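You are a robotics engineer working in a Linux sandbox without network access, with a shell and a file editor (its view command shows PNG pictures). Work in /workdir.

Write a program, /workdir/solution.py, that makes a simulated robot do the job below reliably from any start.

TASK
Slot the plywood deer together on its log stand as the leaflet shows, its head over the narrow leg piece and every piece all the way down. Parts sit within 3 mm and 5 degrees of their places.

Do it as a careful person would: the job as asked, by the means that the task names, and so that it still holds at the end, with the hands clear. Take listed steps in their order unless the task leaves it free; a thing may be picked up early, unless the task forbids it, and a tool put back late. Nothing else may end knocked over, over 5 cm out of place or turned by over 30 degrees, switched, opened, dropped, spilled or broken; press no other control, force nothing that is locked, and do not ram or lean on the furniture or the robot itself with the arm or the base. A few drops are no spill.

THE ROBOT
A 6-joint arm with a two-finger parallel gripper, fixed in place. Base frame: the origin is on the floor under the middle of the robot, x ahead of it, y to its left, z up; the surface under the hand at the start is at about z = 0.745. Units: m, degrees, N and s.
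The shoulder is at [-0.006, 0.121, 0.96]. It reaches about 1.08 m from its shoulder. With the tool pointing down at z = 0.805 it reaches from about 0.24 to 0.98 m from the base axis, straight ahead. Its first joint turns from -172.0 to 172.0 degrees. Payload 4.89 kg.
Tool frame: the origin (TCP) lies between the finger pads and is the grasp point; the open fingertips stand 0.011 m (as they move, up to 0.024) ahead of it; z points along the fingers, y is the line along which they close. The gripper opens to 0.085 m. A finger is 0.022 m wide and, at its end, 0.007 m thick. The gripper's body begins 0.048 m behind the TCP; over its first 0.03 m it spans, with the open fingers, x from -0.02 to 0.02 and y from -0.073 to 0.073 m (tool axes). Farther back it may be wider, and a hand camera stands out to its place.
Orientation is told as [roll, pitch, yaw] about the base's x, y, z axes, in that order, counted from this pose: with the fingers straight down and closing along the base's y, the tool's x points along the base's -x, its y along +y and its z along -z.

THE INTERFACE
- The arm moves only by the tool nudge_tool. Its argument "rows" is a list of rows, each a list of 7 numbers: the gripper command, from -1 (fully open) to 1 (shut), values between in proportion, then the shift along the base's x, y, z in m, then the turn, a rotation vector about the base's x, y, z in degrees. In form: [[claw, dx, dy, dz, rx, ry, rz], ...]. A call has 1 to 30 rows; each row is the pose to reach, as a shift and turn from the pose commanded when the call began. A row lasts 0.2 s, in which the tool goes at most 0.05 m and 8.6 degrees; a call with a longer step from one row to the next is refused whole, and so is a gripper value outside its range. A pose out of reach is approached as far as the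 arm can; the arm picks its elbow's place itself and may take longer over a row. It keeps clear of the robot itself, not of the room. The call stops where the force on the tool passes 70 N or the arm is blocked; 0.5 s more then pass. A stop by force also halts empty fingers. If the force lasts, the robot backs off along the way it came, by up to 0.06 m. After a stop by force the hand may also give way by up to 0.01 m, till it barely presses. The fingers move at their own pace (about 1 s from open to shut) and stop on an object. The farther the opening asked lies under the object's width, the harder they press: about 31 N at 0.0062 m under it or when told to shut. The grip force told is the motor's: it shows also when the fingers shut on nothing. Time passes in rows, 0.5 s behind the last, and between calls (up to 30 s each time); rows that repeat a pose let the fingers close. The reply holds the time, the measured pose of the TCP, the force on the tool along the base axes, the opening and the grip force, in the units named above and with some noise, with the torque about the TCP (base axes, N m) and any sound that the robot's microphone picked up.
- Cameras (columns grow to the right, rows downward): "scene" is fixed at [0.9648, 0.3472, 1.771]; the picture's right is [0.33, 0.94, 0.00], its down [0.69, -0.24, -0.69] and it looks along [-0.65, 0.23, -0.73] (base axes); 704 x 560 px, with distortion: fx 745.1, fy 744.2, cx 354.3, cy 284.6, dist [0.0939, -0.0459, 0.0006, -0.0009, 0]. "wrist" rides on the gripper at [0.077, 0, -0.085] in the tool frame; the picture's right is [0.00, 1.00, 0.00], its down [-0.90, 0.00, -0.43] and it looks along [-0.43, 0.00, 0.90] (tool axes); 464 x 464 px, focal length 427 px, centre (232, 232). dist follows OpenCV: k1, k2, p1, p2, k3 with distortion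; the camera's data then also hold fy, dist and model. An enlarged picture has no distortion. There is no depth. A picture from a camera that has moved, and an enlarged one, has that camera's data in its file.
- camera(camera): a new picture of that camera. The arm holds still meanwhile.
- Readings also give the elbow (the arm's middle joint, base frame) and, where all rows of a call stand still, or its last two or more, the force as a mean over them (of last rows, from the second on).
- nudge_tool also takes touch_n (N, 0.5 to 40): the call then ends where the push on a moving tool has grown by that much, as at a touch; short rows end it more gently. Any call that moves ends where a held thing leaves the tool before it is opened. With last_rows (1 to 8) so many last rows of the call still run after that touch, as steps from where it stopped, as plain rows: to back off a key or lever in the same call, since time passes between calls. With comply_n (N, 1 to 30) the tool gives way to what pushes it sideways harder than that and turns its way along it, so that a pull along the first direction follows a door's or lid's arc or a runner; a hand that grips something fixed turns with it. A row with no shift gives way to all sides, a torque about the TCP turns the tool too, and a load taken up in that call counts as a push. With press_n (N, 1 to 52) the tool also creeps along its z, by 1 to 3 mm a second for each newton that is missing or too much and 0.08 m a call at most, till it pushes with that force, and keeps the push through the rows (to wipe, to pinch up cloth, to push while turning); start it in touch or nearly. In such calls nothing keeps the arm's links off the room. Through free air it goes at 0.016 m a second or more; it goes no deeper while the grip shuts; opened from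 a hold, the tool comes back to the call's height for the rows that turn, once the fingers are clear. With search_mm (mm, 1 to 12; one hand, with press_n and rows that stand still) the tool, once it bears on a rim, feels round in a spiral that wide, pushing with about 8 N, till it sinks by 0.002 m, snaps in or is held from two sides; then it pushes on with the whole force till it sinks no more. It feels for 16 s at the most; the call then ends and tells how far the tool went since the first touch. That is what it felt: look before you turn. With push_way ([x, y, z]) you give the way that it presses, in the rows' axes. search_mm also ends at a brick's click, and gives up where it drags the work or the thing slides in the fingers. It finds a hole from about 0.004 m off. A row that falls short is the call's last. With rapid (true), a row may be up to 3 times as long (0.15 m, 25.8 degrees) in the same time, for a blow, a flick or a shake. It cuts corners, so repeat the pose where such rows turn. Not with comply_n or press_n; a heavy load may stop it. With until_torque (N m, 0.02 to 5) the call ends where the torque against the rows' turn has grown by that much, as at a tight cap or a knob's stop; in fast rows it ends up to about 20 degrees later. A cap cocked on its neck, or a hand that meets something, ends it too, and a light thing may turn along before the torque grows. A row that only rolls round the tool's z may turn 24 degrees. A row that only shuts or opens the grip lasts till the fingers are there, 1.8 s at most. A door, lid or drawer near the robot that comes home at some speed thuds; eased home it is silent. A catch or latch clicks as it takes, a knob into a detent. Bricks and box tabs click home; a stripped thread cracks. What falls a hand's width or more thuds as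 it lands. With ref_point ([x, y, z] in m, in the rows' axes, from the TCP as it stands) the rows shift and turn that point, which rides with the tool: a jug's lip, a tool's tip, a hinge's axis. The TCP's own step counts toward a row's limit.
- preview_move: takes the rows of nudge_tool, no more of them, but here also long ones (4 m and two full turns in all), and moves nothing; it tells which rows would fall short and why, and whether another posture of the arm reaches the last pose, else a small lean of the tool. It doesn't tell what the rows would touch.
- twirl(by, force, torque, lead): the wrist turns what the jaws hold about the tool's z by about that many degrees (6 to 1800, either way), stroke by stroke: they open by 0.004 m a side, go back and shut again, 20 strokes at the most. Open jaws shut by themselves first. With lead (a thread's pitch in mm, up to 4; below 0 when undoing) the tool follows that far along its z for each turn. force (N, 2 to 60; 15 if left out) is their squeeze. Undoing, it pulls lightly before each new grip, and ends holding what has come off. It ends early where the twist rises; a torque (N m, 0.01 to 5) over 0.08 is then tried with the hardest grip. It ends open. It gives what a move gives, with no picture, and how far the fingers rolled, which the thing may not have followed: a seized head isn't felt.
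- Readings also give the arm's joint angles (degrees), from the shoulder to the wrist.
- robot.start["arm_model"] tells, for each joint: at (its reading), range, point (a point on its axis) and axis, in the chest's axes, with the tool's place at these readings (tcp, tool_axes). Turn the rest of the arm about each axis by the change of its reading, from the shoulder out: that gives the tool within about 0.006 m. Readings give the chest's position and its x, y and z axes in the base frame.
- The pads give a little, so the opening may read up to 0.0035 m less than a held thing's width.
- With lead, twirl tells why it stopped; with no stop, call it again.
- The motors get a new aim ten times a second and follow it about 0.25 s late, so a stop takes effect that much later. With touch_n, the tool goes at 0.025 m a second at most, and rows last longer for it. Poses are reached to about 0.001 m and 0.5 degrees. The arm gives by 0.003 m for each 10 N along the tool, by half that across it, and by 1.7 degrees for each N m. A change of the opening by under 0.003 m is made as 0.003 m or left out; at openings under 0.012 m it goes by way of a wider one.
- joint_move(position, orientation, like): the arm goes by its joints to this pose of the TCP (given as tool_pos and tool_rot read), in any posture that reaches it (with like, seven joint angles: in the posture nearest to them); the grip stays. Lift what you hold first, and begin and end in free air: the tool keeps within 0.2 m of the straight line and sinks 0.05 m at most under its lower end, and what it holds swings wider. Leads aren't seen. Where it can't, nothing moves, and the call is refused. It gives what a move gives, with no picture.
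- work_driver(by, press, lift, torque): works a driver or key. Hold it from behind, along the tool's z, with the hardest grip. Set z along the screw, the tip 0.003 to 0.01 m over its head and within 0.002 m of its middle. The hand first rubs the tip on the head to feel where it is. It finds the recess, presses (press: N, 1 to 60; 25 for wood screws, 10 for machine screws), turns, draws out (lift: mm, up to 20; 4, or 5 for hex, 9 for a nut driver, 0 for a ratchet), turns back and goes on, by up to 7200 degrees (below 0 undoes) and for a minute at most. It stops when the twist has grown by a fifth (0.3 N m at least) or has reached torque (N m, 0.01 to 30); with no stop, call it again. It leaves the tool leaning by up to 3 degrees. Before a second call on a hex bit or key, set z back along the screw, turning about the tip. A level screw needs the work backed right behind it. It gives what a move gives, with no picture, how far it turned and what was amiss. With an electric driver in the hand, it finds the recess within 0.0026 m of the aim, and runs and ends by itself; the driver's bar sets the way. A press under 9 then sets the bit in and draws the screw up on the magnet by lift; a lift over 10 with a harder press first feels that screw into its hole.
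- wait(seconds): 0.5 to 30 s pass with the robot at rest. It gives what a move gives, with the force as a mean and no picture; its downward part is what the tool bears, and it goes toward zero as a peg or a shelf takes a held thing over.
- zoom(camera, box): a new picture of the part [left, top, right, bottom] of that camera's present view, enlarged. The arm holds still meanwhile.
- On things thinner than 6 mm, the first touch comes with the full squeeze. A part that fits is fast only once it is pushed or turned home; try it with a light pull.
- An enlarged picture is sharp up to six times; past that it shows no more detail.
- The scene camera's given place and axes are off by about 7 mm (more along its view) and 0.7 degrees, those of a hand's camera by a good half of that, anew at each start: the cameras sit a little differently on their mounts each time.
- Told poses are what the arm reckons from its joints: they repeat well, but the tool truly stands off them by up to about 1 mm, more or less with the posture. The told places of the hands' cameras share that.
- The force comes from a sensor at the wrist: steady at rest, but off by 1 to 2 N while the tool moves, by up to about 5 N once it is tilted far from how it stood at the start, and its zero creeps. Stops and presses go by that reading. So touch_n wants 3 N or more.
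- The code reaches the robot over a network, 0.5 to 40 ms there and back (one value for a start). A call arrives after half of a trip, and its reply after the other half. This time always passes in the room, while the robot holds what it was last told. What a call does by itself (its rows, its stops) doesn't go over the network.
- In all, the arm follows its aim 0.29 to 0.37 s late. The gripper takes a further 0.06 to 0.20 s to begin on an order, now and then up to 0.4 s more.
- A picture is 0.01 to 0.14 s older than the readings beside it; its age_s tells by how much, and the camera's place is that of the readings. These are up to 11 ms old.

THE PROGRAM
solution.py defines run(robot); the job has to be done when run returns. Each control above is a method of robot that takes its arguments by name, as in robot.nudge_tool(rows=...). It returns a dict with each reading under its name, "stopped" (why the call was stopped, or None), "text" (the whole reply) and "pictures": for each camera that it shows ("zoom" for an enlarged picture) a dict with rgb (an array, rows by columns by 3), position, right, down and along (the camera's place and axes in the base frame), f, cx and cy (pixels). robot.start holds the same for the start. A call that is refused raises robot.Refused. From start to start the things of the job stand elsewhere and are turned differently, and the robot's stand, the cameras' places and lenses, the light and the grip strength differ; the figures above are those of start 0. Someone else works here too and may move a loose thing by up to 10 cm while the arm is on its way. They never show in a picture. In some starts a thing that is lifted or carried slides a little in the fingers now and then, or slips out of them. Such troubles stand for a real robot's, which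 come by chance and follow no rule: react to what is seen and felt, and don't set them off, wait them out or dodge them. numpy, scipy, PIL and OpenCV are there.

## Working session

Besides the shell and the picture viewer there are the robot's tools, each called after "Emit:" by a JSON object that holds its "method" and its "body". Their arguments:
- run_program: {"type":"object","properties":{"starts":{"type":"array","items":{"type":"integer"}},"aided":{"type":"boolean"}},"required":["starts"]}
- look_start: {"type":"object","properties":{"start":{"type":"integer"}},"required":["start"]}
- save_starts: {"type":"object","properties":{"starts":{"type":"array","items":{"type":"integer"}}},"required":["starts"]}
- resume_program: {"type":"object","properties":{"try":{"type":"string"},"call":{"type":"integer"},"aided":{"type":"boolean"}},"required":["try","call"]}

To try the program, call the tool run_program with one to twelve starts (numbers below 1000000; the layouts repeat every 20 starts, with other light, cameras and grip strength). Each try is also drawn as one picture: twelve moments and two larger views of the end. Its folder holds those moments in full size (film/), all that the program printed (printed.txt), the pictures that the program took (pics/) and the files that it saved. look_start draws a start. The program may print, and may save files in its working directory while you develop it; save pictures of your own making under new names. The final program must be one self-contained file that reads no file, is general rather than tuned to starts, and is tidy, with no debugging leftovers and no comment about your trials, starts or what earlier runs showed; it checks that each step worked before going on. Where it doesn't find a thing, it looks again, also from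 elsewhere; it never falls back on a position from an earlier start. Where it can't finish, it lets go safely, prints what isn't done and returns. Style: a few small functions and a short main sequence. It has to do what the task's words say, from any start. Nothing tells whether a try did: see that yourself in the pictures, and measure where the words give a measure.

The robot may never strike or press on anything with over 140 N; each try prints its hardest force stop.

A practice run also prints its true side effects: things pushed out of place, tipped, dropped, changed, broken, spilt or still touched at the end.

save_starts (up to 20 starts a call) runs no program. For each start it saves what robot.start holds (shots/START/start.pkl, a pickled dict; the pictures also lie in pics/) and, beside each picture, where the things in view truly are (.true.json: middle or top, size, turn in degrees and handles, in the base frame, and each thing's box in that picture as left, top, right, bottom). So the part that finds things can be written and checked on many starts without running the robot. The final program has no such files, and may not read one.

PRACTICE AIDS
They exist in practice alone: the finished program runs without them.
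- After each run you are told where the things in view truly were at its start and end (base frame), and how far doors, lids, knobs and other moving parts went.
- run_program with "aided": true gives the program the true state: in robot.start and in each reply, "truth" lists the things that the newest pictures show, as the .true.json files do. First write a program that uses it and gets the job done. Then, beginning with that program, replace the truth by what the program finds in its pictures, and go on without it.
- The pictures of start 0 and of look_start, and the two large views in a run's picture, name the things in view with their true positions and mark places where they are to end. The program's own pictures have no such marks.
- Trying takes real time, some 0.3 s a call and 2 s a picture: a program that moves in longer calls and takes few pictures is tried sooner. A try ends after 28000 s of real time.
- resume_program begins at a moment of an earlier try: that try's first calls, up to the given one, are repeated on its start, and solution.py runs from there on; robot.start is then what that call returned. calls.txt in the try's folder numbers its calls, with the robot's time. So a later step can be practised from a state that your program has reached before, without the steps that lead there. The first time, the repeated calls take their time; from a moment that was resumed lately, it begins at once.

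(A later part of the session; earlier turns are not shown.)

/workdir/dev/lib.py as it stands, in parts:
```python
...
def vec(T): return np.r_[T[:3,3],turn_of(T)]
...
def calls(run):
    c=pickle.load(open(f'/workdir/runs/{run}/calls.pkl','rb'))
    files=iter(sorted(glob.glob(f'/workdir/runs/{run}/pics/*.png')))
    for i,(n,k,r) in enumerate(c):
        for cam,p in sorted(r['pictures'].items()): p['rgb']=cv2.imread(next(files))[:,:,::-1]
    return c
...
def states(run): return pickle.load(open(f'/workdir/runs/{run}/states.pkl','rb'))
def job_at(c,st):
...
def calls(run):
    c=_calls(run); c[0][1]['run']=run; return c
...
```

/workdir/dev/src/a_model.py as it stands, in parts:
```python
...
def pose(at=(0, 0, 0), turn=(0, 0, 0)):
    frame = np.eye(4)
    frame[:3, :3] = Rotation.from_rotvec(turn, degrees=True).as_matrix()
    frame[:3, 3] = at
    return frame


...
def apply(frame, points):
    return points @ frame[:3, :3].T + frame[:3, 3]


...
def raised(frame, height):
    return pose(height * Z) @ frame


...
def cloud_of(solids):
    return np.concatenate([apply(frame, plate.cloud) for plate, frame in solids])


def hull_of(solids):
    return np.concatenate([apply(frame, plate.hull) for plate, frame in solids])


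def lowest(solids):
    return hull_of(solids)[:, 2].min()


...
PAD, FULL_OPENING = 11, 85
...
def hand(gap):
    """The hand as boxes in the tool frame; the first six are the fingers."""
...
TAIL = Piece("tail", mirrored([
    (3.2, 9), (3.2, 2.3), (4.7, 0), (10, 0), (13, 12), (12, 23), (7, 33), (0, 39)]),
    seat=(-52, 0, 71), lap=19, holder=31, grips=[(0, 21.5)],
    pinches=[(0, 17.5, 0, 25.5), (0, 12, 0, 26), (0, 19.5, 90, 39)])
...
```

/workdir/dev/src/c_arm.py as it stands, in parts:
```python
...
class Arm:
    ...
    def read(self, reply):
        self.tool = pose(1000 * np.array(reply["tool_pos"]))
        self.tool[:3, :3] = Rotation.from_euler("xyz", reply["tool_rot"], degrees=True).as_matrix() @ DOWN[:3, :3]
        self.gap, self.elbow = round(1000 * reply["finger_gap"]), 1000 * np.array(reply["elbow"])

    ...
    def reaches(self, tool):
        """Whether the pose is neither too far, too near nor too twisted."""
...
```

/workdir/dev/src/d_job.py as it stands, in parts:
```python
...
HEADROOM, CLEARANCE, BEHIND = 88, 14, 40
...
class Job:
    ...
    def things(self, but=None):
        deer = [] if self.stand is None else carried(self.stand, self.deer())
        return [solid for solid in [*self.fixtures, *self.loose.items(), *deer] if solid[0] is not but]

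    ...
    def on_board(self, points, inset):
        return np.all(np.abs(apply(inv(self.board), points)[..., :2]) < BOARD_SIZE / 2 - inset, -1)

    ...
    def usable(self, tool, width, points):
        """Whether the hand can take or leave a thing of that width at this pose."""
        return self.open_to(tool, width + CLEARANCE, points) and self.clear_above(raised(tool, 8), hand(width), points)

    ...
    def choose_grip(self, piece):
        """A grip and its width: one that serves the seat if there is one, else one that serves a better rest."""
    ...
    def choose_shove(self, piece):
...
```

View /workdir/runs/046_start325/film.png

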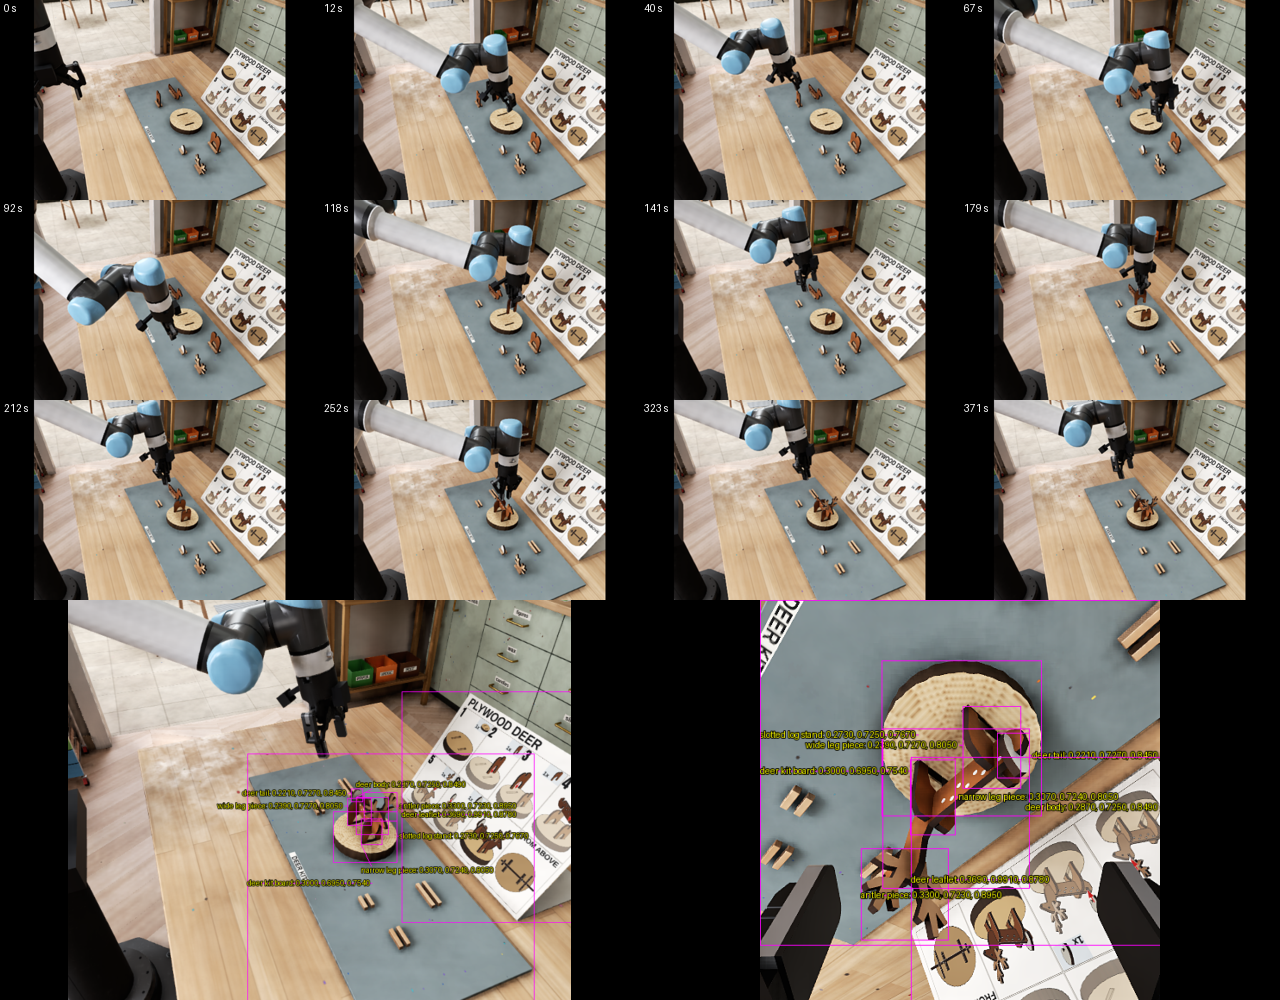

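```bash
cd /workdir; sed -n 60,125p runs/046_start325/calls.txt | tr '\n' ';'; echo; ls runs/046_start325/pics | grep png | tr '\n' ' '; ls runs/046_start325/film; cat /tmp/sheet.py
```

```text
60 123.5 s wait;61 126.6 s nudge_tool;62 128.9 s nudge_tool;63 131.0 s nudge_tool;64 133.3 s nudge_tool;65 136.2 s nudge_tool;66 136.2 s zoom;67 140.7 s nudge_tool;68 140.7 s zoom;69 145.6 s nudge_tool;70 148.9 s nudge_tool;71 150.1 s wait;72 150.1 s zoom;73 151.2 s nudge_tool;74 155.7 s nudge_tool;75 158.2 s nudge_tool;76 160.2 s nudge_tool;77 161.4 s wait;78 163.4 s nudge_tool;79 168.2 s nudge_tool;80 169.9 s nudge_tool;81 170.0 s zoom;82 171.9 s nudge_tool;83 174.4 s nudge_tool;84 174.4 s zoom;85 176.8 s nudge_tool;86 176.8 s zoom;87 178.8 s nudge_tool;88 180.2 s nudge_tool;89 180.3 s zoom;90 180.3 s zoom;91 183.1 s nudge_tool;92 184.2 s nudge_tool;93 184.2 s zoom;94 184.3 s zoom;95 187.5 s nudge_tool;96 188.7 s wait;97 190.8 s nudge_tool;98 192.9 s nudge_tool;99 195.2 s nudge_tool;100 197.2 s nudge_tool;101 199.7 s nudge_tool;102 202.4 s nudge_tool;103 202.5 s zoom;104 207.0 s nudge_tool;105 207.0 s zoom;106 211.8 s nudge_tool;107 215.3 s nudge_tool;108 216.4 s nudge_tool;109 217.5 s wait;110 217.5 s zoom;111 218.6 s nudge_tool;112 224.7 s nudge_tool;113 227.2 s nudge_tool;114 229.3 s nudge_tool;115 230.4 s wait;116 232.4 s nudge_tool;117 235.5 s nudge_tool;118 235.5 s zoom;119 235.6 s zoom;120 238.5 s nudge_tool;121 238.5 s zoom;122 238.6 s zoom;123 242.0 s nudge_tool;124 243.1 s wait;125 247.8 s nudge_tool;
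000_scene.png 000_wrist.png 001_scene.png 005_zoom.png 007_zoom.png 010_zoom.png 012_zoom.png 016_zoom.png 019_zoom.png 022_zoom.png 024_zoom.png 027_zoom.png 029_zoom.png 032_zoom.png 034_zoom.png 037_zoom.png 039_zoom.png 042_zoom.png 044_zoom.png 047_zoom.png 049_zoom.png 052_zoom.png 054_zoom.png 061_zoom.png 073_zoom.png 074_zoom.png 084_zoom.png 087_zoom.png 092_zoom.png 103_zoom.png 106_zoom.png 108_zoom.png 112_zoom.png 113_zoom.png 116_zoom.png 117_zoom.png 128_zoom.png 130_zoom.png 136_zoom.png 145_zoom.png 146_zoom.png 149_zoom.png 150_zoom.png 159_zoom.png 161_zoom.png 168_zoom.png 177_zoom.png 178_zoom.png 187_zoom.png 189_zoom.png 196_zoom.png 206_zoom.png 207_zoom.png 216_zoom.png 218_zoom.png 00_0s.png
01_12s.png
02_40s.png
03_67s.png
04_92s.png
05_118s.png
06_141s.png
07_179s.png
08_212s.png
09_252s.png
10_323s.png
11_371s.png
import sys
exec(open('/workdir/dev/lib.py').read())
def sheet(spec,cols=5,h=300):
    ims=[]
    for run,a,b in spec:
        fs=sorted(glob.glob(f'/workdir/runs/{run}/pics/*zoom.png'))
        for f in (fs[a:b] if a<0 or b is None else [f for f in fs if a<=int(f.split('/')[-1][:3])<=b]):
            im=cv2.imread(f); j=json.load(open(f[:-3]+'json')); cv2.putText(im,f.split('/')[-1][:3]+' '+str(np.round(np.array(j['position'])*1000).astype(int)),(5,25),0,0.8,(0,0,255),2); ims.append(im)
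    show(ims,'/tmp/m.png',cols,h)
sheet(*eval(sys.argv[1]))
```

```bash
cd /workdir; python /tmp/sheet.py '([("046_start325",73,117)],4,330)'
```

```text
(no output)
```

View /tmp/m.png

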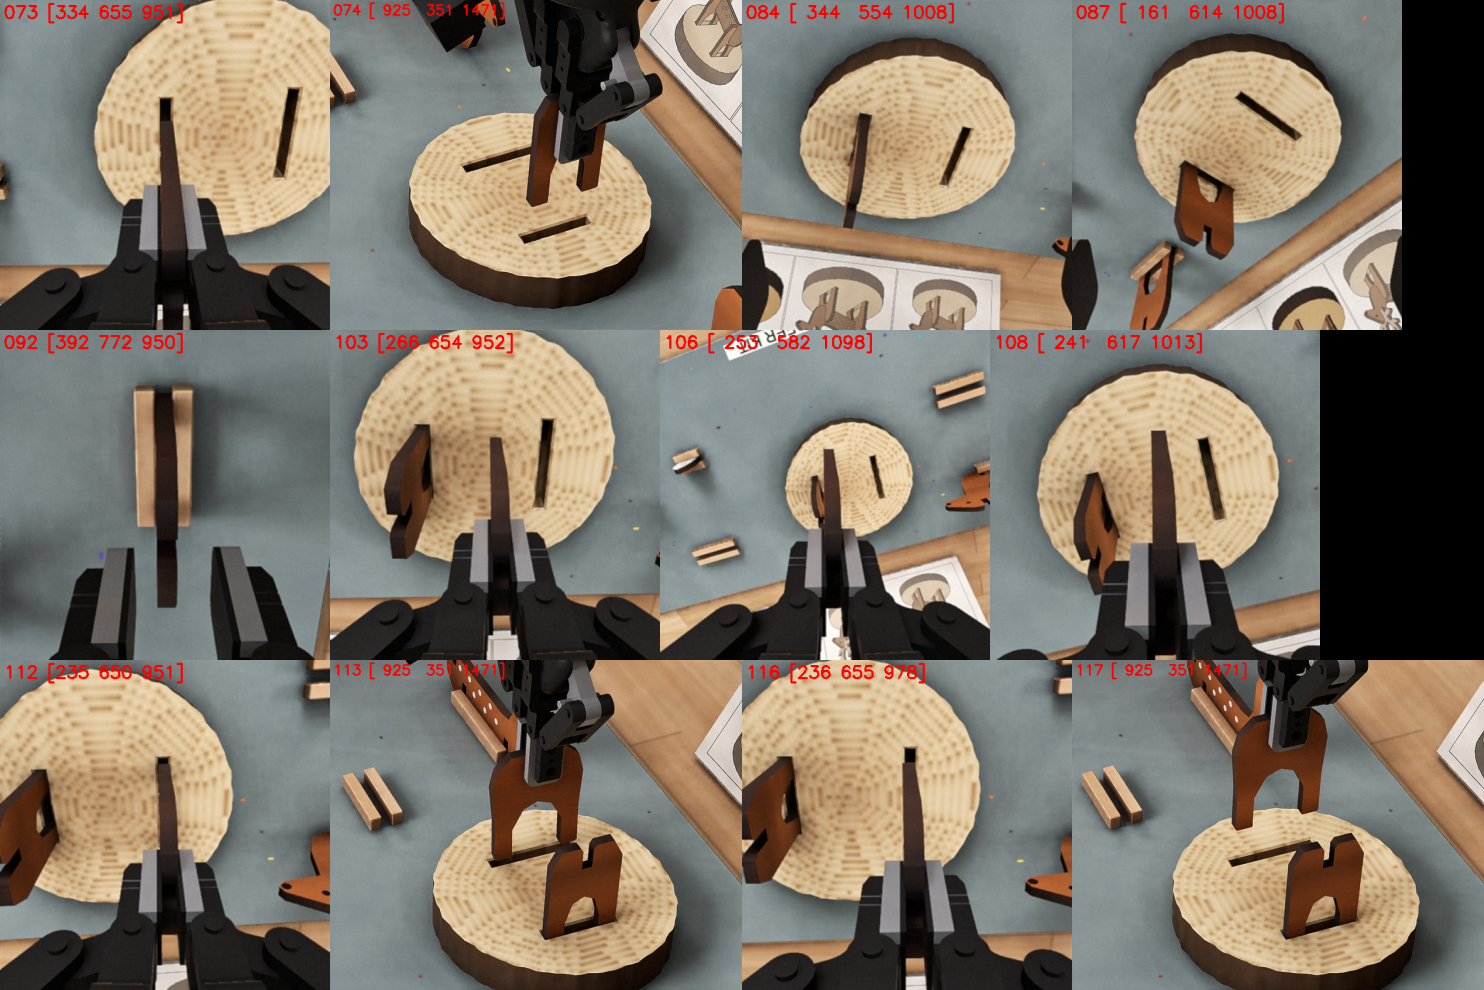

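```bash
cd /workdir; cat dev/lib.py; cat dev/harness.py; cat dev/drops.py; cat dev/mkresume.py; tail -40 runs/045_start141/log.txt | cut -c1-200
```

```text
import glob,pickle,time,json,sys
exec(''.join(open(f).read() for f in sorted(glob.glob('/workdir/dev/src/*.py'))))
np.set_printoptions(precision=2,suppress=True,linewidth=170)
def vec(T): return np.r_[T[:3,3],turn_of(T)]
def lv(f,mount=np.eye(4)):
    r=pickle.load(open(f+'.pkl','rb')); v=View(list(r['pictures'].values())[0]); v.r=r; v.camera=v.camera@mount; return v
def overlay(v,parts,others=(),s=1,col=(0,255,0),im=None):
    if im is None: im=cv2.resize(np.clip(v.rgb,0,255).astype(np.uint8)[:,:,::-1],None,fx=s,fy=s,interpolation=cv2.INTER_CUBIC).copy()
    if parts:
      for p in v.edges(list(parts),list(others)+v.blocks)[1]: cv2.circle(im,tuple(int(x) for x in np.round(np.clip((p+.5)*s-.5,-99,9999)*16)),10,col,-1,cv2.LINE_AA,4)
    return im
def calls(run):
    c=pickle.load(open(f'/workdir/runs/{run}/calls.pkl','rb'))
    files=iter(sorted(glob.glob(f'/workdir/runs/{run}/pics/*.png')))
    for i,(n,k,r) in enumerate(c):
        for cam,p in sorted(r['pictures'].items()): p['rgb']=cv2.imread(next(files))[:,:,::-1]
    return c
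class Stop(BaseException): pass
class Replay:
    replay=True; Refused=RuntimeError
    def __init__(s,c,until=10**9): s.c,s.i,s.start,s.until=c,0,c[0][2],until
    def __getattr__(s,name):
        def call(**kw):
            s.i+=1
            if s.i>s.until or s.i>=len(s.c): raise Stop()
            assert s.c[s.i][0]==name,(s.i,name,s.c[s.i][0])
            return s.c[s.i][2]
        return call
def tool_at(c,i):
    while 'tool_pos' not in c[i][2]: i-=1
    a=Arm.__new__(Arm); a.read(c[i][2]); return a.tool
def show(ims,name='/tmp/m.png',cols=3,h=464):
    ims=[cv2.resize(i,(h*i.shape[1]//i.shape[0],h),interpolation=cv2.INTER_AREA) for i in ims]
    rows=[np.hstack(ims[k:k+cols]) for k in range(0,len(ims),cols)]; w=max(r.shape[1] for r in rows)
    cv2.imwrite(name,np.vstack([np.pad(r,((0,0),(0,w-r.shape[1]),(0,0))) for r in rows]))
def inl(v,parts,others=(),s=2,tol=0.32):
    im=overlay(v,[],s=s); pts,pix,ac,seen=v.trace(list(parts),list(others),0.4); p0=v.project(pts); e=np.sum((p0-pix)*ac,1)/v.scale(pts)
    for p,ee,ok in zip(p0,e,seen): cv2.circle(im,tuple(int(x) for x in np.round(((p+.5)*s-.5)*16)),12,(0,255,0) if ok and abs(ee)<tol else (0,255,255) if ok else (255,0,255),-1,cv2.LINE_AA,4)
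    return im
BYNAME={p.name:p for p in PIECES}
def states(run): return pickle.load(open(f'/workdir/runs/{run}/states.pkl','rb'))
def job_at(c,st):
    i,name,args,d=st
    j=Job(Replay(c)); j.mount,j.stand,j.board,j.floor=d['mount'],d['stand'],d['board'],d['floor']
    j.loose={BYNAME[k]:f for k,f in d['loose'].items()}; j.fitted=[BYNAME[k] for k in d['fitted']]; j.held=[(BYNAME[k],f) for k,f in d['held'].items()]
    first=[s for s in states(c[0][1]['run']) if s[1]=='pick'][0][3]['loose']
    j.fixtures=carried(j.board,[LEAFLET])+[(BYNAME[k].holder,f) for k,f in first.items()]
    k=i-1
    while 'tool_pos' not in c[k][2]: k-=1
    j.arm.read(c[k][2]); j.arm.commanded=j.arm.tool
    return j
def view_at(c,i,j):
    k=i
    while 'tool_pos' not in c[k][2]: k-=1
    a=Arm.__new__(Arm); a.read(c[k][2])
    v=View(c[i][2]['pictures']['zoom'],carried(a.tool,hand(a.gap)[:7])); v.camera=v.camera@j.mount; return v
def zooms(c,i,n): 
    "indices of n zooms before (n<0) or from (n>0) call i"
    z=[k for k in range(len(c)) if c[k][0]=='zoom']
    return [k for k in z if k<i][n:] if n<0 else [k for k in z if k>=i][:n]
_calls=calls
def calls(run):
    c=_calls(run); c[0][1]['run']=run; return c
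EYE=ORIGIN
def pic(run,n):
    f=glob.glob(f'/workdir/runs/{run}/pics/{n:03d}_zoom.png')[0]; j=json.load(open(f[:-3]+'json')); j['rgb']=cv2.imread(f)[:,:,::-1]; return j
def tool_of(j,p): return View(p).camera@inv(j.lens)


# ======== dev harness ========
import pickle as _pk, time as _tm, traceback as _tb, sys as _sys
_run, _fit, _LOG, _T, _MAX = run, fit, [], {}, 450
_W, _STATES = {}, []
def _v(T): return '(' + ' '.join(f'{x:.1f}' for x in np.r_[T[:3, 3], turn_of(T)]).replace('-0.0', '0').replace('.0 ', ' ') + ')'
def note(*a): _LOG.append(' '.join(str(x) for x in a))
class _Rec:
    def __init__(s, robot): s.r, s.start, s.Refused, s.calls = robot, robot.start, robot.Refused, [('start', {}, robot.start)]
    def __getattr__(s, name):
        def call(**kw):
            if len(s.calls) > _MAX: raise RuntimeError('too many calls')
            if name == 'nudge_tool': kw = _meddle(s, kw)
            t0 = _tm.time(); rep = getattr(s.r, name)(**kw); _W[name + kw.get('camera', '')] = round(_W.get(name + kw.get('camera', ''), 0) + _tm.time() - t0, 1); s.calls.append((name, kw, dict(rep)))
            if rep.get('stopped') and 'as much as' not in rep['stopped']: note('  STOP', len(s.calls) - 1, rep['stopped'][:90])
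            for t in rep.get('truth') or []: _T[t['name']] = t
            return rep
        return call
def _meddle(rec, kw): return kw
def _wrap(name):
    f = getattr(Job, name)
    def g(self, *a, **k):
        note(f'[{len(self.robot.calls)}]', name, *[x.name for x in a if isinstance(x, Piece)])
        if name in ('inspect', 'find_fallen', 'pick', 'put', 'shove'):
            def nm(q): return q.name if isinstance(q, Piece) else q
            _STATES.append((len(self.robot.calls), name, [nm(x) for x in a if not isinstance(x, list)][:2], dict(mount=self.mount, stand=self.stand, board=self.board, floor=self.floor, holders=[f for _, f in self.fixtures[1:]], **{w: {q.name: f for q, f in dict(getattr(self, w)).items()} for w in ('loose', 'held')}, fitted={q.name: None for q in self.fitted})))
        return f(self, *a, **k)
    setattr(Job, name, g)
for _n in 'find_stand watch_deer calibrate inspect survey find_fallen lift shove pick measure_hold put check find_again'.split(): _wrap(_n)
_grip = Job.choose_grip
def _choose(self, piece):
    g = _grip(self, piece); g[0] is not None and note('    grip', [k for k, x in enumerate(piece.grips) if x[0] is g[0]], g[1], _v(self.loose[piece] @ g[0])); return g
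Job.choose_grip = _choose
_free_hand = Job.free_hand
def _fh(self): note(f'[{len(self.robot.calls)}] TROUBLE', _sys.exc_info()[1]); _free_hand(self)
Job.free_hand = _fh
_last = []
def fit(parts, frame, slack, views, *a, **k):
    r = _fit(parts, frame, slack, views, *a, **k)
    key = (len(_LOG), (tuple(id(v) for v in views), tuple(slack)), tuple(id(p) for p, _ in parts))
    line = f"    fit {getattr(parts[-1][0], 'name', 'log')[:6]}x{len(parts)} v{len(views)} {r[1]:.2f} {_v(r[0] @ (parts[0][1] if len(parts) == 1 and parts[0] is not LOG else np.eye(4)))} d{_v(inv(frame) @ r[0])}"
    if _last and _last[0] == key:
        if r[1] > _last[1]: _LOG[-1] = line + '*'; _last[1] = r[1]
    else:
        _LOG.append(line); _last[:] = [(len(_LOG), key[1], key[2]), r[1]]
    return r
def run(robot):
    rec = _Rec(robot); t = _tm.process_time()
    try: _run(rec)
    except Exception: print(_tb.format_exc()[-330:])
    print('cpu', round(_tm.process_time() - t), 'calls', len(rec.calls)); note(_W)
    _pk.dump(_STATES, open('states.pkl', 'wb'))
    open('log.txt', 'w').write('\n'.join(_LOG) + '\n')
    if type(robot).__name__ != 'Replay': _pk.dump([(n, k, {**r, 'pictures': {c: {**p, 'rgb': None} for c, p in r.get('pictures', {}).items()}}) for n, k, r in rec.calls], open('calls.pkl', 'wb'))


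# ======== dev: forced drops ========
_MAX = 520
_JOB, _PLAN, _send, _init = [], {}, Arm.send, Job.__init__
def _job_init(self, robot):
    _init(self, robot); _JOB.append(self)
    rng = np.random.default_rng(int(abs(self.cameras['scene'].rgb.sum())) % 2 ** 31)
    for k in rng.choice(5, 3, replace=False): _PLAN[PIECES[k]] = int(rng.integers(10, 40))
Job.__init__ = _job_init
def _drop_send(self, frames, **options):
    piece = _JOB[0].held[0][0] if _JOB and self.holding and _JOB[0].held else None
    if piece in _PLAN and not options:
        n = _PLAN[piece]; _PLAN[piece] -= len(frames)
        if n < len(frames):
            del _PLAN[piece]
            rows = [[1 if k < n else 0.72, *(f - self.commanded)[:3, 3] / 1000, *turn_of(f @ inv(self.commanded))] for k, f in enumerate(frames[:n + 2])]
            self.read(self.robot.nudge_tool(rows=np.array(rows).tolist())); self.commanded, self.holding, self.gap = self.tool, 0, 0
            note('  DROP', piece.name, _v(self.tool))
            raise Trouble('drop')
    return _send(self, frames, **options)
Arm.send = _drop_send
"""usage: mkresume.py LOGGED_RUN STATE_INDEX 'python code run with job before stepping'  -> dev/resume.py"""
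import sys,base64,zlib
exec(open('/workdir/dev/lib.py').read())
run=sys.argv[1]; c=pickle.load(open(f'/workdir/runs/{run}/calls.pkl','rb')); S=states(run)
d=S[int(sys.argv[2])][3]; first=[s for s in S if s[1]=='pick'][0][3]['loose']
start=dict(c[0][2]); sizes={k:cv2.imread(f'/workdir/runs/{run}/pics/000_{k}.png').shape for k in start['pictures']}
blob=base64.b64encode(zlib.compress(pickle.dumps((start,sizes,d,first)))).decode()
open('/workdir/dev/resume.py','w').write(f'''

import base64 as _b64, zlib as _zl
_RES = _pk.loads(_zl.decompress(_b64.b64decode("{blob}")))
_init0 = Job.__init__
def _res_init(job, robot):
    start, sizes, d, first = _RES
    for k, p in start['pictures'].items(): p['rgb'] = np.zeros(sizes[k], np.uint8)
    robot.start = start; robot.calls[0] = ('start', {{}}, {{**start, 'pictures': {{}}}})
    _init0(job, robot); by = {{p.name: p for p in PIECES}}
    job.mount, job.stand, job.board, job.floor = d['mount'], d['stand'], d['board'], d['floor']
    job.loose = {{by[k]: f for k, f in d['loose'].items()}}; job.fitted = [by[k] for k in d['fitted']]
    job.homes = {{by[k]: f for k, f in first.items()}}; job.last_seen = dict(job.homes)
    job.fixtures = carried(job.board, [LEAFLET]) + [(p.holder, f) for p, f in job.homes.items()]
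    arm = job.arm; arm.read(robot.wait(seconds=0.5)); arm.commanded = arm.tool; arm.claw = 1 - 2 * min(arm.gap / 85, 1)
'''+''.join('    '+l+'\n' for l in sys.argv[3].split('\n'))+'Job.__init__ = _res_init\n')
    fit narrowx1 v2 0.68 (332.4 728.9 765.7 0.2 0.7 89.5) d(-0.4 0.7 -0.1 0.5 0.3 0)
    fit wide lx1 v2 0.81 (265 729.8 765.9 0 -0.1 89.6) d(0 0 -4 -0.1 0 0.1)*
    fit bodyx1 v2 0.84 (299.2 729.6 811.9 0.1 0 -0.4) d(0.1 0 0.1 0.1 0 0.0)
    fit antlerx1 v2 0.74 (356.1 729 864.8 0.1 0 89.8) d(-0.1 0 -3.9 0 -0.1 0.3)*
    grip [0] 6 (439.1 644.9 799.2 -0.1 -179.9 0.2)
[220] pick tail
    fit tailx1 v1 0.74 (439 644.6 753.6 -0.2 0.1 0.1) d(0 -0.2 0 0 0 0.2)
[229] lift tail
[231] put tail
  DROP tail (276.5 720.9 1028.5 -111.2 141.3 0.1)
[233] TROUBLE drop
[235] find_again tail
[235] watch_deer
    fit antlerx5 v2 0.78 (299 729.4 753.7 0 0.1 -0.5) d(0 -0.2 -0.1 0 0 0)
[240] find_fallen tail
    fit tailx1 v3 0.13 (336 794 765 156.3 -14.1 36.9) d(-2.4 -3 -2.4 -0.4 -1.2 -0.9)*
    fit tailx1 v3 0.25 (278.4 729.7 812 26.3 43.3 10.3) d(4.5 -1.7 -4.5 -1.5 -0.9 -2.0)*
[258] find_fallen tail
    fit tailx1 v3 0.07 (164.4 782.7 763.6 14 -76.4 -5.0) d(0.6 -1 0.2 3.8 -1.2 3.0)*
[270] find_fallen tail
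    fit tailx1 v3 0.13 (338.4 660.5 771.7 -72.4 -31.7 -136.4) d(-2.2 -2.1 -1.2 0.3 1.9 5.3)*
    fit tailx1 v3 0.25 (613.7 722.7 947.8 -174.1 -5.5 35.3) d(1.6 0.1 -1.8 4.1 -7.7 3.0)*
[290] find_fallen tail
    fit tailx1 v3 0.25 (342.2 506 747.1 32.3 109.4 112.5) d(0.3 2.5 -0.7 8.1 -1.4 -1.6)*
    fit tailx1 v3 0.55 (272.7 730.3 831.2 2.4 90.2 2.1) d(0 -1.8 1.5 -0.8 -1.4 -7.4)*
[308] inspect tail
    fit tailx1 v2 0.34 (272.7 730.5 833.8 7.5 91.5 4.4) d(-2.5 -1.1 1.4 1 -0.1 -2.7)
[312] find_fallen tail
    fit tailx1 v3 0.11 (-62.2 754 738.5 15 14.4 11.4) d(3.6 1.2 -3.2 2.4 -3.2 -4.7)*
    fit tailx1 v3 0.28 (-146.7 772.8 754.1 3.3 31.1 1.3) d(2.9 1.7 0.6 2.8 1.1 2.1)*
[330] find_fallen tail
    fit tailx1 v3 0.18 (-19.9 498.7 745 25.6 -18.5 -4.7) d(1.5 0.4 0.6 -4 -4 0.8)*
    fit tailx1 v3 0.29 (-165.3 647.7 737.9 25.5 32.6 7.0) d(2.1 -1.6 2.3 -3 3 -2.5)*
[348] find_fallen tail
    fit tailx1 v3 0.33 (359.4 762.8 761.7 -63.2 76.9 147.0) d(2.4 -3.1 0.8 -2 0.6 0.7)*
    fit tailx1 v3 0.09 (153.9 790.7 728.6 2.1 -0.7 0.9) d(-1.3 -0.6 -0.5 2.1 -0.7 0.9)*
[366] find_fallen tail
    fit tailx1 v3 0.90 (334.8 504.4 747 44.6 97.4 99.3) d(-4.2 3.2 -0.2 13.1 13.2 6.1)*
[378] TROUBLE there is no way to get at the tail
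{'camerascene': 2.1, 'nudge_tool': 731.2, 'zoomwrist': 125.8, 'wait': 24.0, 'zoomscene': 7.4}
```

```bash
cd /workdir; cat > /tmp/a141.py <<'E'
exec(open('/workdir/dev/lib.py').read())
run='045_start141'; c=calls(run); S=states(run); j=job_at(c,S[-1])
f=pose((334.8,504.4,747),(44.6,97.4,99.3))
print('floor',j.floor,'board',vec(j.board),'lowest',lowest([(TAIL,f)]),'hull z',np.sort(hull_of([(TAIL,f)])[:,2])[[0,5,-6,-1]], 'mid',apply(f,TAIL.middle))
for up in (0,0.5,1,1.5,2):
    j.loose[TAIL]=raised(f,up); g=j.choose_grip(TAIL); print(up, g[1], None if g[0] is None else vec(j.loose[TAIL]@g[0]), j.choose_shove(TAIL) is not None)
E
python /tmp/a141.py
```

```text
floor 753.6048000971526 board [298.39 693.85 756.1    0.01   0.01   0.21] lowest 743.9245092141673 hull z [743.92 744.08 750.27 750.62] mid [349.46 517.25 747.31]
0 None None False
0.5 None None False
1 None None False
1.5 None None False
2 None None False
```

```bash
cd /workdir; cat >> /tmp/a141.py <<'E'
for up in (0,1):
    fr=raised(f,up); j.loose[TAIL]=fr; pts=cloud_of(j.things(TAIL))
    for k,(g,w) in enumerate(TAIL.grips):
        t=fr@g
        if w>6 and t[2,2]<-0.3:
            sol=hand(w+CLEARANCE); cs=apply(t,hull_of(sol)); 
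            on=j.on_board(cs,-PAD)
            print(up,k,w,vec(t),'reach',j.arm.reaches(t),'low on',cs[on,2].min().round(1) if on.any() else None,'low off',cs[~on,2].min().round(1),'usable',j.usable(t,w,pts))
E
python /tmp/a141.py | tail -62 | cut -c1-170
```

```text
0 76 26 [ 341.93  510.41  770.77   57.05 -151.34    9.  ] reach True low on 746.7 low off 746.3 usable False
0 77 26 [341.93 510.41 770.77 160.53  60.51 -27.23] reach False low on 746.7 low off 746.3 usable False
0 80 26 [345.4  513.45 770.85 -56.31 150.    10.98] reach True low on 746.7 low off 746.2 usable False
0 81 26 [ 345.4   513.45  770.85 -158.96  -59.68  -29.1 ] reach False low on 746.7 low off 746.2 usable False
0 84 26 [337.04 506.14 769.23 -47.6  127.14  20.73] reach True low on 746.3 low off 745.9 usable False
0 85 26 [ 337.04  506.14  769.23 -142.7   -53.43  -60.2 ] reach False low on 746.3 low off 745.9 usable False
0 88 39 [344.16 522.79 768.54 138.53 -63.34  57.35] reach True low on 747.2 low off 746.3 usable False
0 89 39 [344.16 522.79 768.54  57.15 124.99 -22.26] reach True low on 747.2 low off 746.3 usable False
0 92 39 [346.91 519.63 769.51 145.79 -66.52  45.94] reach True low on 747.5 low off 746.5 usable False
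0 93 39 [346.91 519.63 769.51  61.09 133.88 -17.84] reach True low on 747.5 low off 746.5 usable False
0 96 39 [341.58 525.78 766.86 130.61 -59.85  67.96] reach True low on 746.9 low off 746.0 usable False
0 97 39 [341.58 525.78 766.86  53.16 116.01 -26.25] reach True low on 735.6 low off 746.0 usable False
0 100 39 [ 349.33  516.93  767.16 -163.03   73.9     0.03] reach True low on 747.9 low off 746.9 usable False
0 101 39 [ 349.33  516.93  767.16  -74.3  -163.92   -1.58] reach True low on 747.9 low off 746.9 usable False
0 104 39 [351.15 514.79 769.57 155.28 -70.65  27.35] reach True low on 747.8 low off 746.8 usable False
0 105 39 [351.15 514.79 769.57  66.88 146.99 -10.33] reach True low on 747.8 low off 746.8 usable False
0 108 39 [ 347.47  518.99  769.61 -153.67   69.4    27.13] reach True low on 747.8 low off 746.8 usable False
0 109 39 [ 347.47  518.99  769.61  -66.36 -146.95  -13.17] reach True low on 747.8 low off 746.8 usable False
0 112 39 [ 354.47  511.03  768.42 -137.26   61.67   56.89] reach True low on 747.2 low off 746.2 usable False
0 113 39 [ 354.47  511.03  768.42  -56.14 -124.95  -24.67] reach True low on 747.2 low off 746.2 usable False
1 32 25.5 [ 354.46  521.41  770.62   48.58 -128.52   19.1 ] reach True low on 747.3 low off 747.0 usable False
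1 33 25.5 [354.46 521.41 770.62 144.43  54.59 -58.73] reach False low on 747.3 low off 747.0 usable False
1 36 25.5 [ 351.17  518.5   771.72   51.99 -137.71   15.37] reach True low on 747.5 low off 747.1 usable False
1 37 25.5 [351.17 518.5  771.72 151.51  57.2  -46.69] reach False low on 747.5 low off 747.1 usable False
1 40 25.5 [ 357.56  524.14  768.78   45.13 -119.26   22.47] reach True low on 747.1 low off 746.8 usable False
1 41 25.5 [357.56 524.14 768.78 136.59  51.69 -69.98] reach False low on 738.6 low off 746.8 usable False
1 44 25.5 [347.81 515.59 769.59 -63.13 167.82   1.14] reach True low on 747.6 low off 747.2 usable False
1 45 25.5 [ 347.81  515.59  769.59 -167.79  -63.12   -1.09] reach False low on 747.6 low off 747.2 usable False
1 48 25.5 [ 346.07  514.04  771.9    57.05 -151.34    9.  ] reach True low on 747.7 low off 747.3 usable False
1 49 25.5 [346.07 514.04 771.9  160.53  60.51 -27.23] reach False low on 747.7 low off 747.3 usable False
1 52 25.5 [349.52 517.06 771.97 -56.31 150.    10.98] reach True low on 747.7 low off 747.3 usable False
1 53 25.5 [ 349.52  517.06  771.97 -158.96  -59.68  -29.1 ] reach False low on 747.7 low off 747.3 usable False
1 56 25.5 [341.15 509.74 770.34 -47.6  127.14  20.73] reach True low on 747.3 low off 746.9 usable False
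1 57 25.5 [ 341.15  509.74  770.34 -142.7   -53.43  -60.2 ] reach False low on 747.3 low off 746.9 usable False
1 60 26 [ 350.3   517.76  770.51   48.58 -128.52   19.1 ] reach True low on 747.3 low off 746.9 usable False
1 61 26 [350.3  517.76 770.51 144.43  54.59 -58.73] reach False low on 747.3 low off 746.9 usable False
1 64 26 [ 347.01  514.87  771.6    51.99 -137.71   15.37] reach True low on 747.5 low off 747.1 usable False
1 65 26 [347.01 514.87 771.6  151.51  57.2  -46.69] reach False low on 747.5 low off 747.1 usable False
1 68 26 [ 353.4   520.49  768.67   45.13 -119.26   22.47] reach True low on 747.1 low off 746.7 usable False
1 69 26 [353.4  520.49 768.67 136.59  51.69 -69.98] reach False low on 738.5 low off 746.7 usable False
1 72 26 [343.68 511.96 769.46 -63.13 167.82   1.14] reach True low on 747.9 low off 747.2 usable False
1 73 26 [ 343.68  511.96  769.46 -167.79  -63.12   -1.09] reach False low on 747.9 low off 747.2 usable False
1 76 26 [ 341.93  510.41  771.77   57.05 -151.34    9.  ] reach True low on 747.7 low off 747.3 usable False
1 77 26 [341.93 510.41 771.77 160.53  60.51 -27.23] reach False low on 747.7 low off 747.3 usable False
1 80 26 [345.4  513.45 771.85 -56.31 150.    10.98] reach True low on 747.7 low off 747.2 usable False
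1 81 26 [ 345.4   513.45  771.85 -158.96  -59.68  -29.1 ] reach False low on 747.7 low off 747.2 usable False
1 84 26 [337.04 506.14 770.23 -47.6  127.14  20.73] reach True low on 747.3 low off 746.9 usable False
1 85 26 [ 337.04  506.14  770.23 -142.7   -53.43  -60.2 ] reach False low on 747.3 low off 746.9 usable False
1 88 39 [344.16 522.79 769.54 138.53 -63.34  57.35] reach True low on 748.2 low off 747.3 usable False
1 89 39 [344.16 522.79 769.54  57.15 124.99 -22.26] reach True low on 748.2 low off 747.3 usable False
1 92 39 [346.91 519.63 770.51 145.79 -66.52  45.94] reach True low on 748.5 low off 747.5 usable False
1 93 39 [346.91 519.63 770.51  61.09 133.88 -17.84] reach True low on 748.5 low off 747.5 usable False
1 96 39 [341.58 525.78 767.86 130.61 -59.85  67.96] reach True low on 747.9 low off 747.0 usable False
1 97 39 [341.58 525.78 767.86  53.16 116.01 -26.25] reach True low on 736.6 low off 747.0 usable False
1 100 39 [ 349.33  516.93  768.16 -163.03   73.9     0.03] reach True low on 748.9 low off 747.9 usable False
1 101 39 [ 349.33  516.93  768.16  -74.3  -163.92   -1.58] reach True low on 748.9 low off 747.9 usable False
1 104 39 [351.15 514.79 770.57 155.28 -70.65  27.35] reach True low on 748.8 low off 747.8 usable False
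1 105 39 [351.15 514.79 770.57  66.88 146.99 -10.33] reach True low on 748.8 low off 747.8 usable False
1 108 39 [ 347.47  518.99  770.61 -153.67   69.4    27.13] reach True low on 748.8 low off 747.8 usable False
1 109 39 [ 347.47  518.99  770.61  -66.36 -146.95  -13.17] reach True low on 748.8 low off 747.8 usable False
1 112 39 [ 354.47  511.03  769.42 -137.26   61.67   56.89] reach True low on 748.2 low off 747.2 usable False
1 113 39 [ 354.47  511.03  769.42  -56.14 -124.95  -24.67] reach True low on 748.2 low off 747.2 usable False
```

Emit:
{"method": "run_program", "body": {"starts": [332,333,334,335,336,337,338,339,340,341,342,343]}}

```text
start 332: the program ran to its end; ended at 452 s after 215 calls; force stops 0; side effects: none; picture: runs/047_start332/film.png
truly, at the start (base frame, m): narrow leg piece middle [0.13, 0.615, 0.793], turned 0.0 degrees; wide leg piece middle [0.47, 0.72, 0.793], turned 0.0 degrees; deer body middle [0.1, 0.72, 0.791], turned 0.0 degrees; antler piece middle [0.535, 0.615, 0.784], turned 0.0 degrees; deer tail middle [0.44, 0.595, 0.773], turned 0.0 degrees; deer kit board middle [0.3, 0.645, 0.754], turned 0.0 degrees; slotted log stand middle [0.3, 0.679, 0.767], turned 0.0 degrees
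truly, at the end (base frame, m): narrow leg piece middle [0.334, 0.681, 0.805], turned -89.0 degrees; wide leg piece middle [0.266, 0.68, 0.805], turned -89.0 degrees; deer body middle [0.314, 0.681, 0.849], turned 1.0 degrees; antler piece middle [0.357, 0.681, 0.895], turned -89.0 degrees; deer tail middle [0.248, 0.68, 0.844], turned 90.0 degrees; slotted log stand middle [0.3, 0.679, 0.767], turned 1.0 degrees; deer kit board middle [0.3, 0.645, 0.754], turned 0.0 degrees; deer leaflet middle [0.23, 0.937, 0.878], turned 0.0 degrees
narrow leg piece: it slipped out of the fingers
wide leg piece: it slipped out of the fingers

start 333: the program ran to its end; ended at 359 s after 170 calls; force stops 0; side effects: none; picture: runs/047_start333/film.png
truly, at the start (base frame, m): narrow leg piece middle [0.08, 0.665, 0.793], turned 0.0 degrees; wide leg piece middle [0.42, 0.77, 0.793], turned 0.0 degrees; deer body middle [0.05, 0.77, 0.791], turned 0.0 degrees; antler piece middle [0.485, 0.665, 0.784], turned 0.0 degrees; deer tail middle [0.39, 0.645, 0.773], turned 0.0 degrees
truly, at the end (base frame, m): narrow leg piece middle [0.284, 0.73, 0.805], turned -90.0 degrees; wide leg piece middle [0.216, 0.73, 0.805], turned 90.0 degrees; deer body middle [0.265, 0.73, 0.849], turned 0.0 degrees; antler piece middle [0.307, 0.731, 0.895], turned 90.0 degrees; deer tail middle [0.198, 0.73, 0.844], turned -90.0 degrees; slotted log stand middle [0.25, 0.729, 0.767], turned 0.0 degrees; deer kit board middle [0.25, 0.695, 0.754], turned 0.0 degrees; deer leaflet middle [0.226, 0.992, 0.878], turned 1.0 degrees

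start 334: the program ran to its end; ended at 362 s after 170 calls; force stops 0; side effects: none; picture: runs/047_start334/film.png
truly, at the start (base frame, m): narrow leg piece middle [0.13, 0.615, 0.793], turned 0.0 degrees; wide leg piece middle [0.47, 0.72, 0.793], turned 0.0 degrees; deer body middle [0.1, 0.72, 0.791], turned 0.0 degrees; antler piece middle [0.535, 0.615, 0.784], turned 0.0 degrees; deer tail middle [0.44, 0.595, 0.773], turned 0.0 degrees
truly, at the end (base frame, m): narrow leg piece middle [0.334, 0.681, 0.805], turned 90.0 degrees; wide leg piece middle [0.266, 0.68, 0.805], turned -90.0 degrees; deer body middle [0.314, 0.68, 0.849], turned 0.0 degrees; antler piece middle [0.357, 0.681, 0.895], turned 90.0 degrees; deer tail middle [0.248, 0.68, 0.844], turned 90.0 degrees; slotted log stand middle [0.3, 0.679, 0.767], turned 0.0 degrees; deer kit board middle [0.3, 0.645, 0.754], turned 0.0 degrees; deer leaflet middle [0.319, 0.937, 0.878], turned 0.0 degrees

start 335: the program ran to its end; ended at 357 s after 176 calls; force stops 0; side effects: none; picture: runs/047_start335/film.png
truly, at the start (base frame, m): narrow leg piece middle [0.13, 0.715, 0.793], turned 0.0 degrees; wide leg piece middle [0.47, 0.82, 0.793], turned 0.0 degrees; deer body middle [0.1, 0.82, 0.791], turned 0.0 degrees; antler piece middle [0.535, 0.715, 0.784], turned 0.0 degrees; deer tail middle [0.44, 0.695, 0.773], turned 0.0 degrees
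truly, at the end (base frame, m): narrow leg piece middle [0.335, 0.78, 0.805], turned -89.0 degrees; wide leg piece middle [0.267, 0.779, 0.805], turned 91.0 degrees; deer body middle [0.315, 0.779, 0.849], turned 1.0 degrees; antler piece middle [0.358, 0.78, 0.895], turned -89.0 degrees; deer tail middle [0.249, 0.779, 0.844], turned 91.0 degrees; slotted log stand middle [0.301, 0.778, 0.767], turned 1.0 degrees; deer kit board middle [0.3, 0.745, 0.754], turned 0.0 degrees; deer leaflet middle [0.336, 1.037, 0.878], turned -2.0 degrees

start 336: the program ran to its end; ended at 442 s after 208 calls; force stops 0; side effects: none; picture: runs/047_start336/film.png
truly, at the start (base frame, m): narrow leg piece middle [0.23, 0.615, 0.793], turned 0.0 degrees; wide leg piece middle [0.57, 0.72, 0.793], turned 0.0 degrees; deer body middle [0.2, 0.72, 0.791], turned 0.0 degrees; antler piece middle [0.635, 0.615, 0.784], turned 0.0 degrees; deer tail middle [0.54, 0.595, 0.773], turned 0.0 degrees
truly, at the end (base frame, m): narrow leg piece middle [0.434, 0.68, 0.805], turned 90.0 degrees; wide leg piece middle [0.366, 0.68, 0.805], turned 90.0 degrees; deer body middle [0.415, 0.68, 0.849], turned 0.0 degrees; antler piece middle [0.457, 0.68, 0.895], turned 90.0 degrees; deer tail middle [0.348, 0.681, 0.844], turned -90.0 degrees; slotted log stand middle [0.4, 0.679, 0.767], turned 0.0 degrees; deer kit board middle [0.4, 0.645, 0.754], turned 0.0 degrees; deer leaflet middle [0.403, 0.942, 0.878], turned 1.0 degrees
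antlers: it slipped out of the fingers

start 337: the program ran to its end; ended at 347 s after 168 calls; force stops 0; side effects: none; picture: runs/047_start337/film.png
truly, at the start (base frame, m): narrow leg piece middle [0.18, 0.615, 0.793], turned 0.0 degrees; wide leg piece middle [0.52, 0.72, 0.793], turned 0.0 degrees; deer body middle [0.15, 0.72, 0.791], turned 0.0 degrees; antler piece middle [0.585, 0.615, 0.784], turned 0.0 degrees; deer tail middle [0.49, 0.595, 0.773], turned 0.0 degrees; deer kit board middle [0.35, 0.645, 0.754], turned 0.0 degrees; slotted log stand middle [0.35, 0.679, 0.767], turned 0.0 degrees
truly, at the end (base frame, m): narrow leg piece middle [0.384, 0.681, 0.805], turned 90.0 degrees; wide leg piece middle [0.316, 0.681, 0.805], turned 90.0 degrees; deer body middle [0.365, 0.681, 0.849], turned -1.0 degrees; antler piece middle [0.407, 0.681, 0.895], turned -91.0 degrees; deer tail middle [0.298, 0.682, 0.844], turned 89.0 degrees; slotted log stand middle [0.35, 0.68, 0.767], turned 0.0 degrees; deer kit board middle [0.35, 0.645, 0.754], turned 0.0 degrees; deer leaflet middle [0.405, 0.935, 0.878], turned 0.0 degrees

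start 338: the program ran to its end; ended at 358 s after 173 calls; force stops 0; side effects: none; picture: runs/047_start338/film.png
truly, at the start (base frame, m): narrow leg piece middle [0.13, 0.615, 0.793], turned 0.0 degrees; wide leg piece middle [0.47, 0.72, 0.793], turned 0.0 degrees; deer body middle [0.1, 0.72, 0.791], turned 0.0 degrees; antler piece middle [0.535, 0.615, 0.784], turned 0.0 degrees; deer tail middle [0.44, 0.595, 0.773], turned 0.0 degrees
truly, at the end (base frame, m): narrow leg piece middle [0.334, 0.68, 0.805], turned 90.0 degrees; wide leg piece middle [0.266, 0.68, 0.805], turned 90.0 degrees; deer body middle [0.315, 0.68, 0.849], turned 0.0 degrees; antler piece middle [0.357, 0.681, 0.895], turned -90.0 degrees; deer tail middle [0.248, 0.68, 0.844], turned 90.0 degrees; slotted log stand middle [0.3, 0.679, 0.767], turned 0.0 degrees; deer kit board middle [0.3, 0.645, 0.754], turned 0.0 degrees; deer leaflet middle [0.327, 0.943, 0.878], turned -1.0 degrees

start 339: the program ran to its end; ended at 446 s after 202 calls; force stops 0; side effects: none; picture: runs/047_start339/film.png
truly, at the start (base frame, m): narrow leg piece middle [0.13, 0.715, 0.793], turned 0.0 degrees; wide leg piece middle [0.47, 0.82, 0.793], turned 0.0 degrees; deer body middle [0.1, 0.82, 0.791], turned 0.0 degrees; antler piece middle [0.535, 0.715, 0.784], turned 0.0 degrees; deer tail middle [0.44, 0.695, 0.773], turned 0.0 degrees
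truly, at the end (base frame, m): narrow leg piece middle [0.335, 0.779, 0.805], turned 90.0 degrees; wide leg piece middle [0.266, 0.78, 0.805], turned 90.0 degrees; deer body middle [0.315, 0.78, 0.849], turned 0.0 degrees; antler piece middle [0.358, 0.779, 0.895], turned -91.0 degrees; deer tail middle [0.249, 0.78, 0.844], turned -90.0 degrees; slotted log stand middle [0.3, 0.779, 0.767], turned 0.0 degrees; deer kit board middle [0.3, 0.745, 0.754], turned 0.0 degrees; deer leaflet middle [0.285, 1.041, 0.878], turned 1.0 degrees
narrow leg piece: it slipped out of the fingers

start 340: the program ran to its end; ended at 598 s after 253 calls; force stops 0; side effects: none; picture: runs/047_start340/film.png
truly, at the start (base frame, m): narrow leg piece middle [0.03, 0.665, 0.793], turned 0.0 degrees; wide leg piece middle [0.37, 0.77, 0.793], turned 0.0 degrees; deer body middle [0.0, 0.77, 0.791], turned 0.0 degrees; antler piece middle [0.435, 0.665, 0.784], turned 0.0 degrees; deer tail middle [0.34, 0.645, 0.773], turned 0.0 degrees
truly, at the end (base frame, m): narrow leg piece middle [0.233, 0.73, 0.805], turned 90.0 degrees; wide leg piece middle [0.165, 0.73, 0.805], turned -90.0 degrees; deer body middle [0.214, 0.73, 0.849], turned 0.0 degrees; antler piece middle [0.256, 0.73, 0.895], turned -89.0 degrees; deer tail middle [0.148, 0.73, 0.844], turned -90.0 degrees; slotted log stand middle [0.199, 0.729, 0.767], turned 0.0 degrees; deer kit board middle [0.2, 0.695, 0.754], turned 0.0 degrees; deer leaflet middle [0.2, 0.985, 0.878], turned 0.0 degrees
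body: it slipped out of the fingers
body: it is no longer where it was

start 341: the program ran to its end; ended at 359 s after 172 calls; force stops 0; side effects: none; picture: runs/047_start341/film.png
truly, at the start (base frame, m): narrow leg piece middle [0.13, 0.665, 0.793], turned 0.0 degrees; wide leg piece middle [0.47, 0.77, 0.793], turned 0.0 degrees; deer body middle [0.1, 0.77, 0.791], turned 0.0 degrees; antler piece middle [0.535, 0.665, 0.784], turned 0.0 degrees; deer tail middle [0.44, 0.645, 0.773], turned 0.0 degrees
truly, at the end (base frame, m): narrow leg piece middle [0.335, 0.732, 0.805], turned 90.0 degrees; wide leg piece middle [0.267, 0.732, 0.805], turned 90.0 degrees; deer body middle [0.316, 0.732, 0.849], turned 0.0 degrees; antler piece middle [0.358, 0.732, 0.895], turned -90.0 degrees; deer tail middle [0.249, 0.732, 0.845], turned -91.0 degrees; slotted log stand middle [0.301, 0.731, 0.767], turned 0.0 degrees; deer kit board middle [0.3, 0.695, 0.754], turned 0.0 degrees; deer leaflet middle [0.377, 0.984, 0.878], turned 2.0 degrees

start 342: the program ran to its end; ended at 357 s after 172 calls; force stops 0; side effects: none; picture: runs/047_start342/film.png
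truly, at the start (base frame, m): narrow leg piece middle [0.03, 0.715, 0.793], turned 0.0 degrees; wide leg piece middle [0.37, 0.82, 0.793], turned 0.0 degrees; deer body middle [0.0, 0.82, 0.791], turned 0.0 degrees; antler piece middle [0.435, 0.715, 0.784], turned 0.0 degrees; deer tail middle [0.34, 0.695, 0.773], turned 0.0 degrees
truly, at the end (base frame, m): narrow leg piece middle [0.234, 0.779, 0.805], turned -91.0 degrees; wide leg piece middle [0.166, 0.78, 0.805], turned 89.0 degrees; deer body middle [0.214, 0.779, 0.849], turned -1.0 degrees; antler piece middle [0.257, 0.779, 0.895], turned 89.0 degrees; deer tail middle [0.148, 0.78, 0.844], turned 90.0 degrees; slotted log stand middle [0.2, 0.778, 0.767], turned -1.0 degrees; deer kit board middle [0.2, 0.745, 0.754], turned 0.0 degrees; deer leaflet middle [0.2, 1.035, 0.878], turned 0.0 degrees

start 343: the program ran to its end; ended at 354 s after 170 calls; force stops 0; side effects: none; picture: runs/047_start343/film.png
truly, at the start (base frame, m): narrow leg piece middle [0.18, 0.665, 0.793], turned 0.0 degrees; wide leg piece middle [0.52, 0.77, 0.793], turned 0.0 degrees; deer body middle [0.15, 0.77, 0.791], turned 0.0 degrees; antler piece middle [0.585, 0.665, 0.784], turned 0.0 degrees; deer tail middle [0.49, 0.645, 0.773], turned 0.0 degrees; deer kit board middle [0.35, 0.695, 0.754], turned 0.0 degrees; slotted log stand middle [0.35, 0.729, 0.767], turned 0.0 degrees
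truly, at the end (base frame, m): narrow leg piece middle [0.384, 0.73, 0.805], turned 90.0 degrees; wide leg piece middle [0.316, 0.73, 0.805], turned 90.0 degrees; deer body middle [0.365, 0.73, 0.849], turned 0.0 degrees; antler piece middle [0.407, 0.73, 0.895], turned 90.0 degrees; deer tail middle [0.298, 0.73, 0.844], turned 90.0 degrees; slotted log stand middle [0.35, 0.729, 0.767], turned 0.0 degrees; deer kit board middle [0.35, 0.695, 0.754], turned 0.0 degrees; deer leaflet middle [0.359, 0.996, 0.878], turned 0.0 degrees
```

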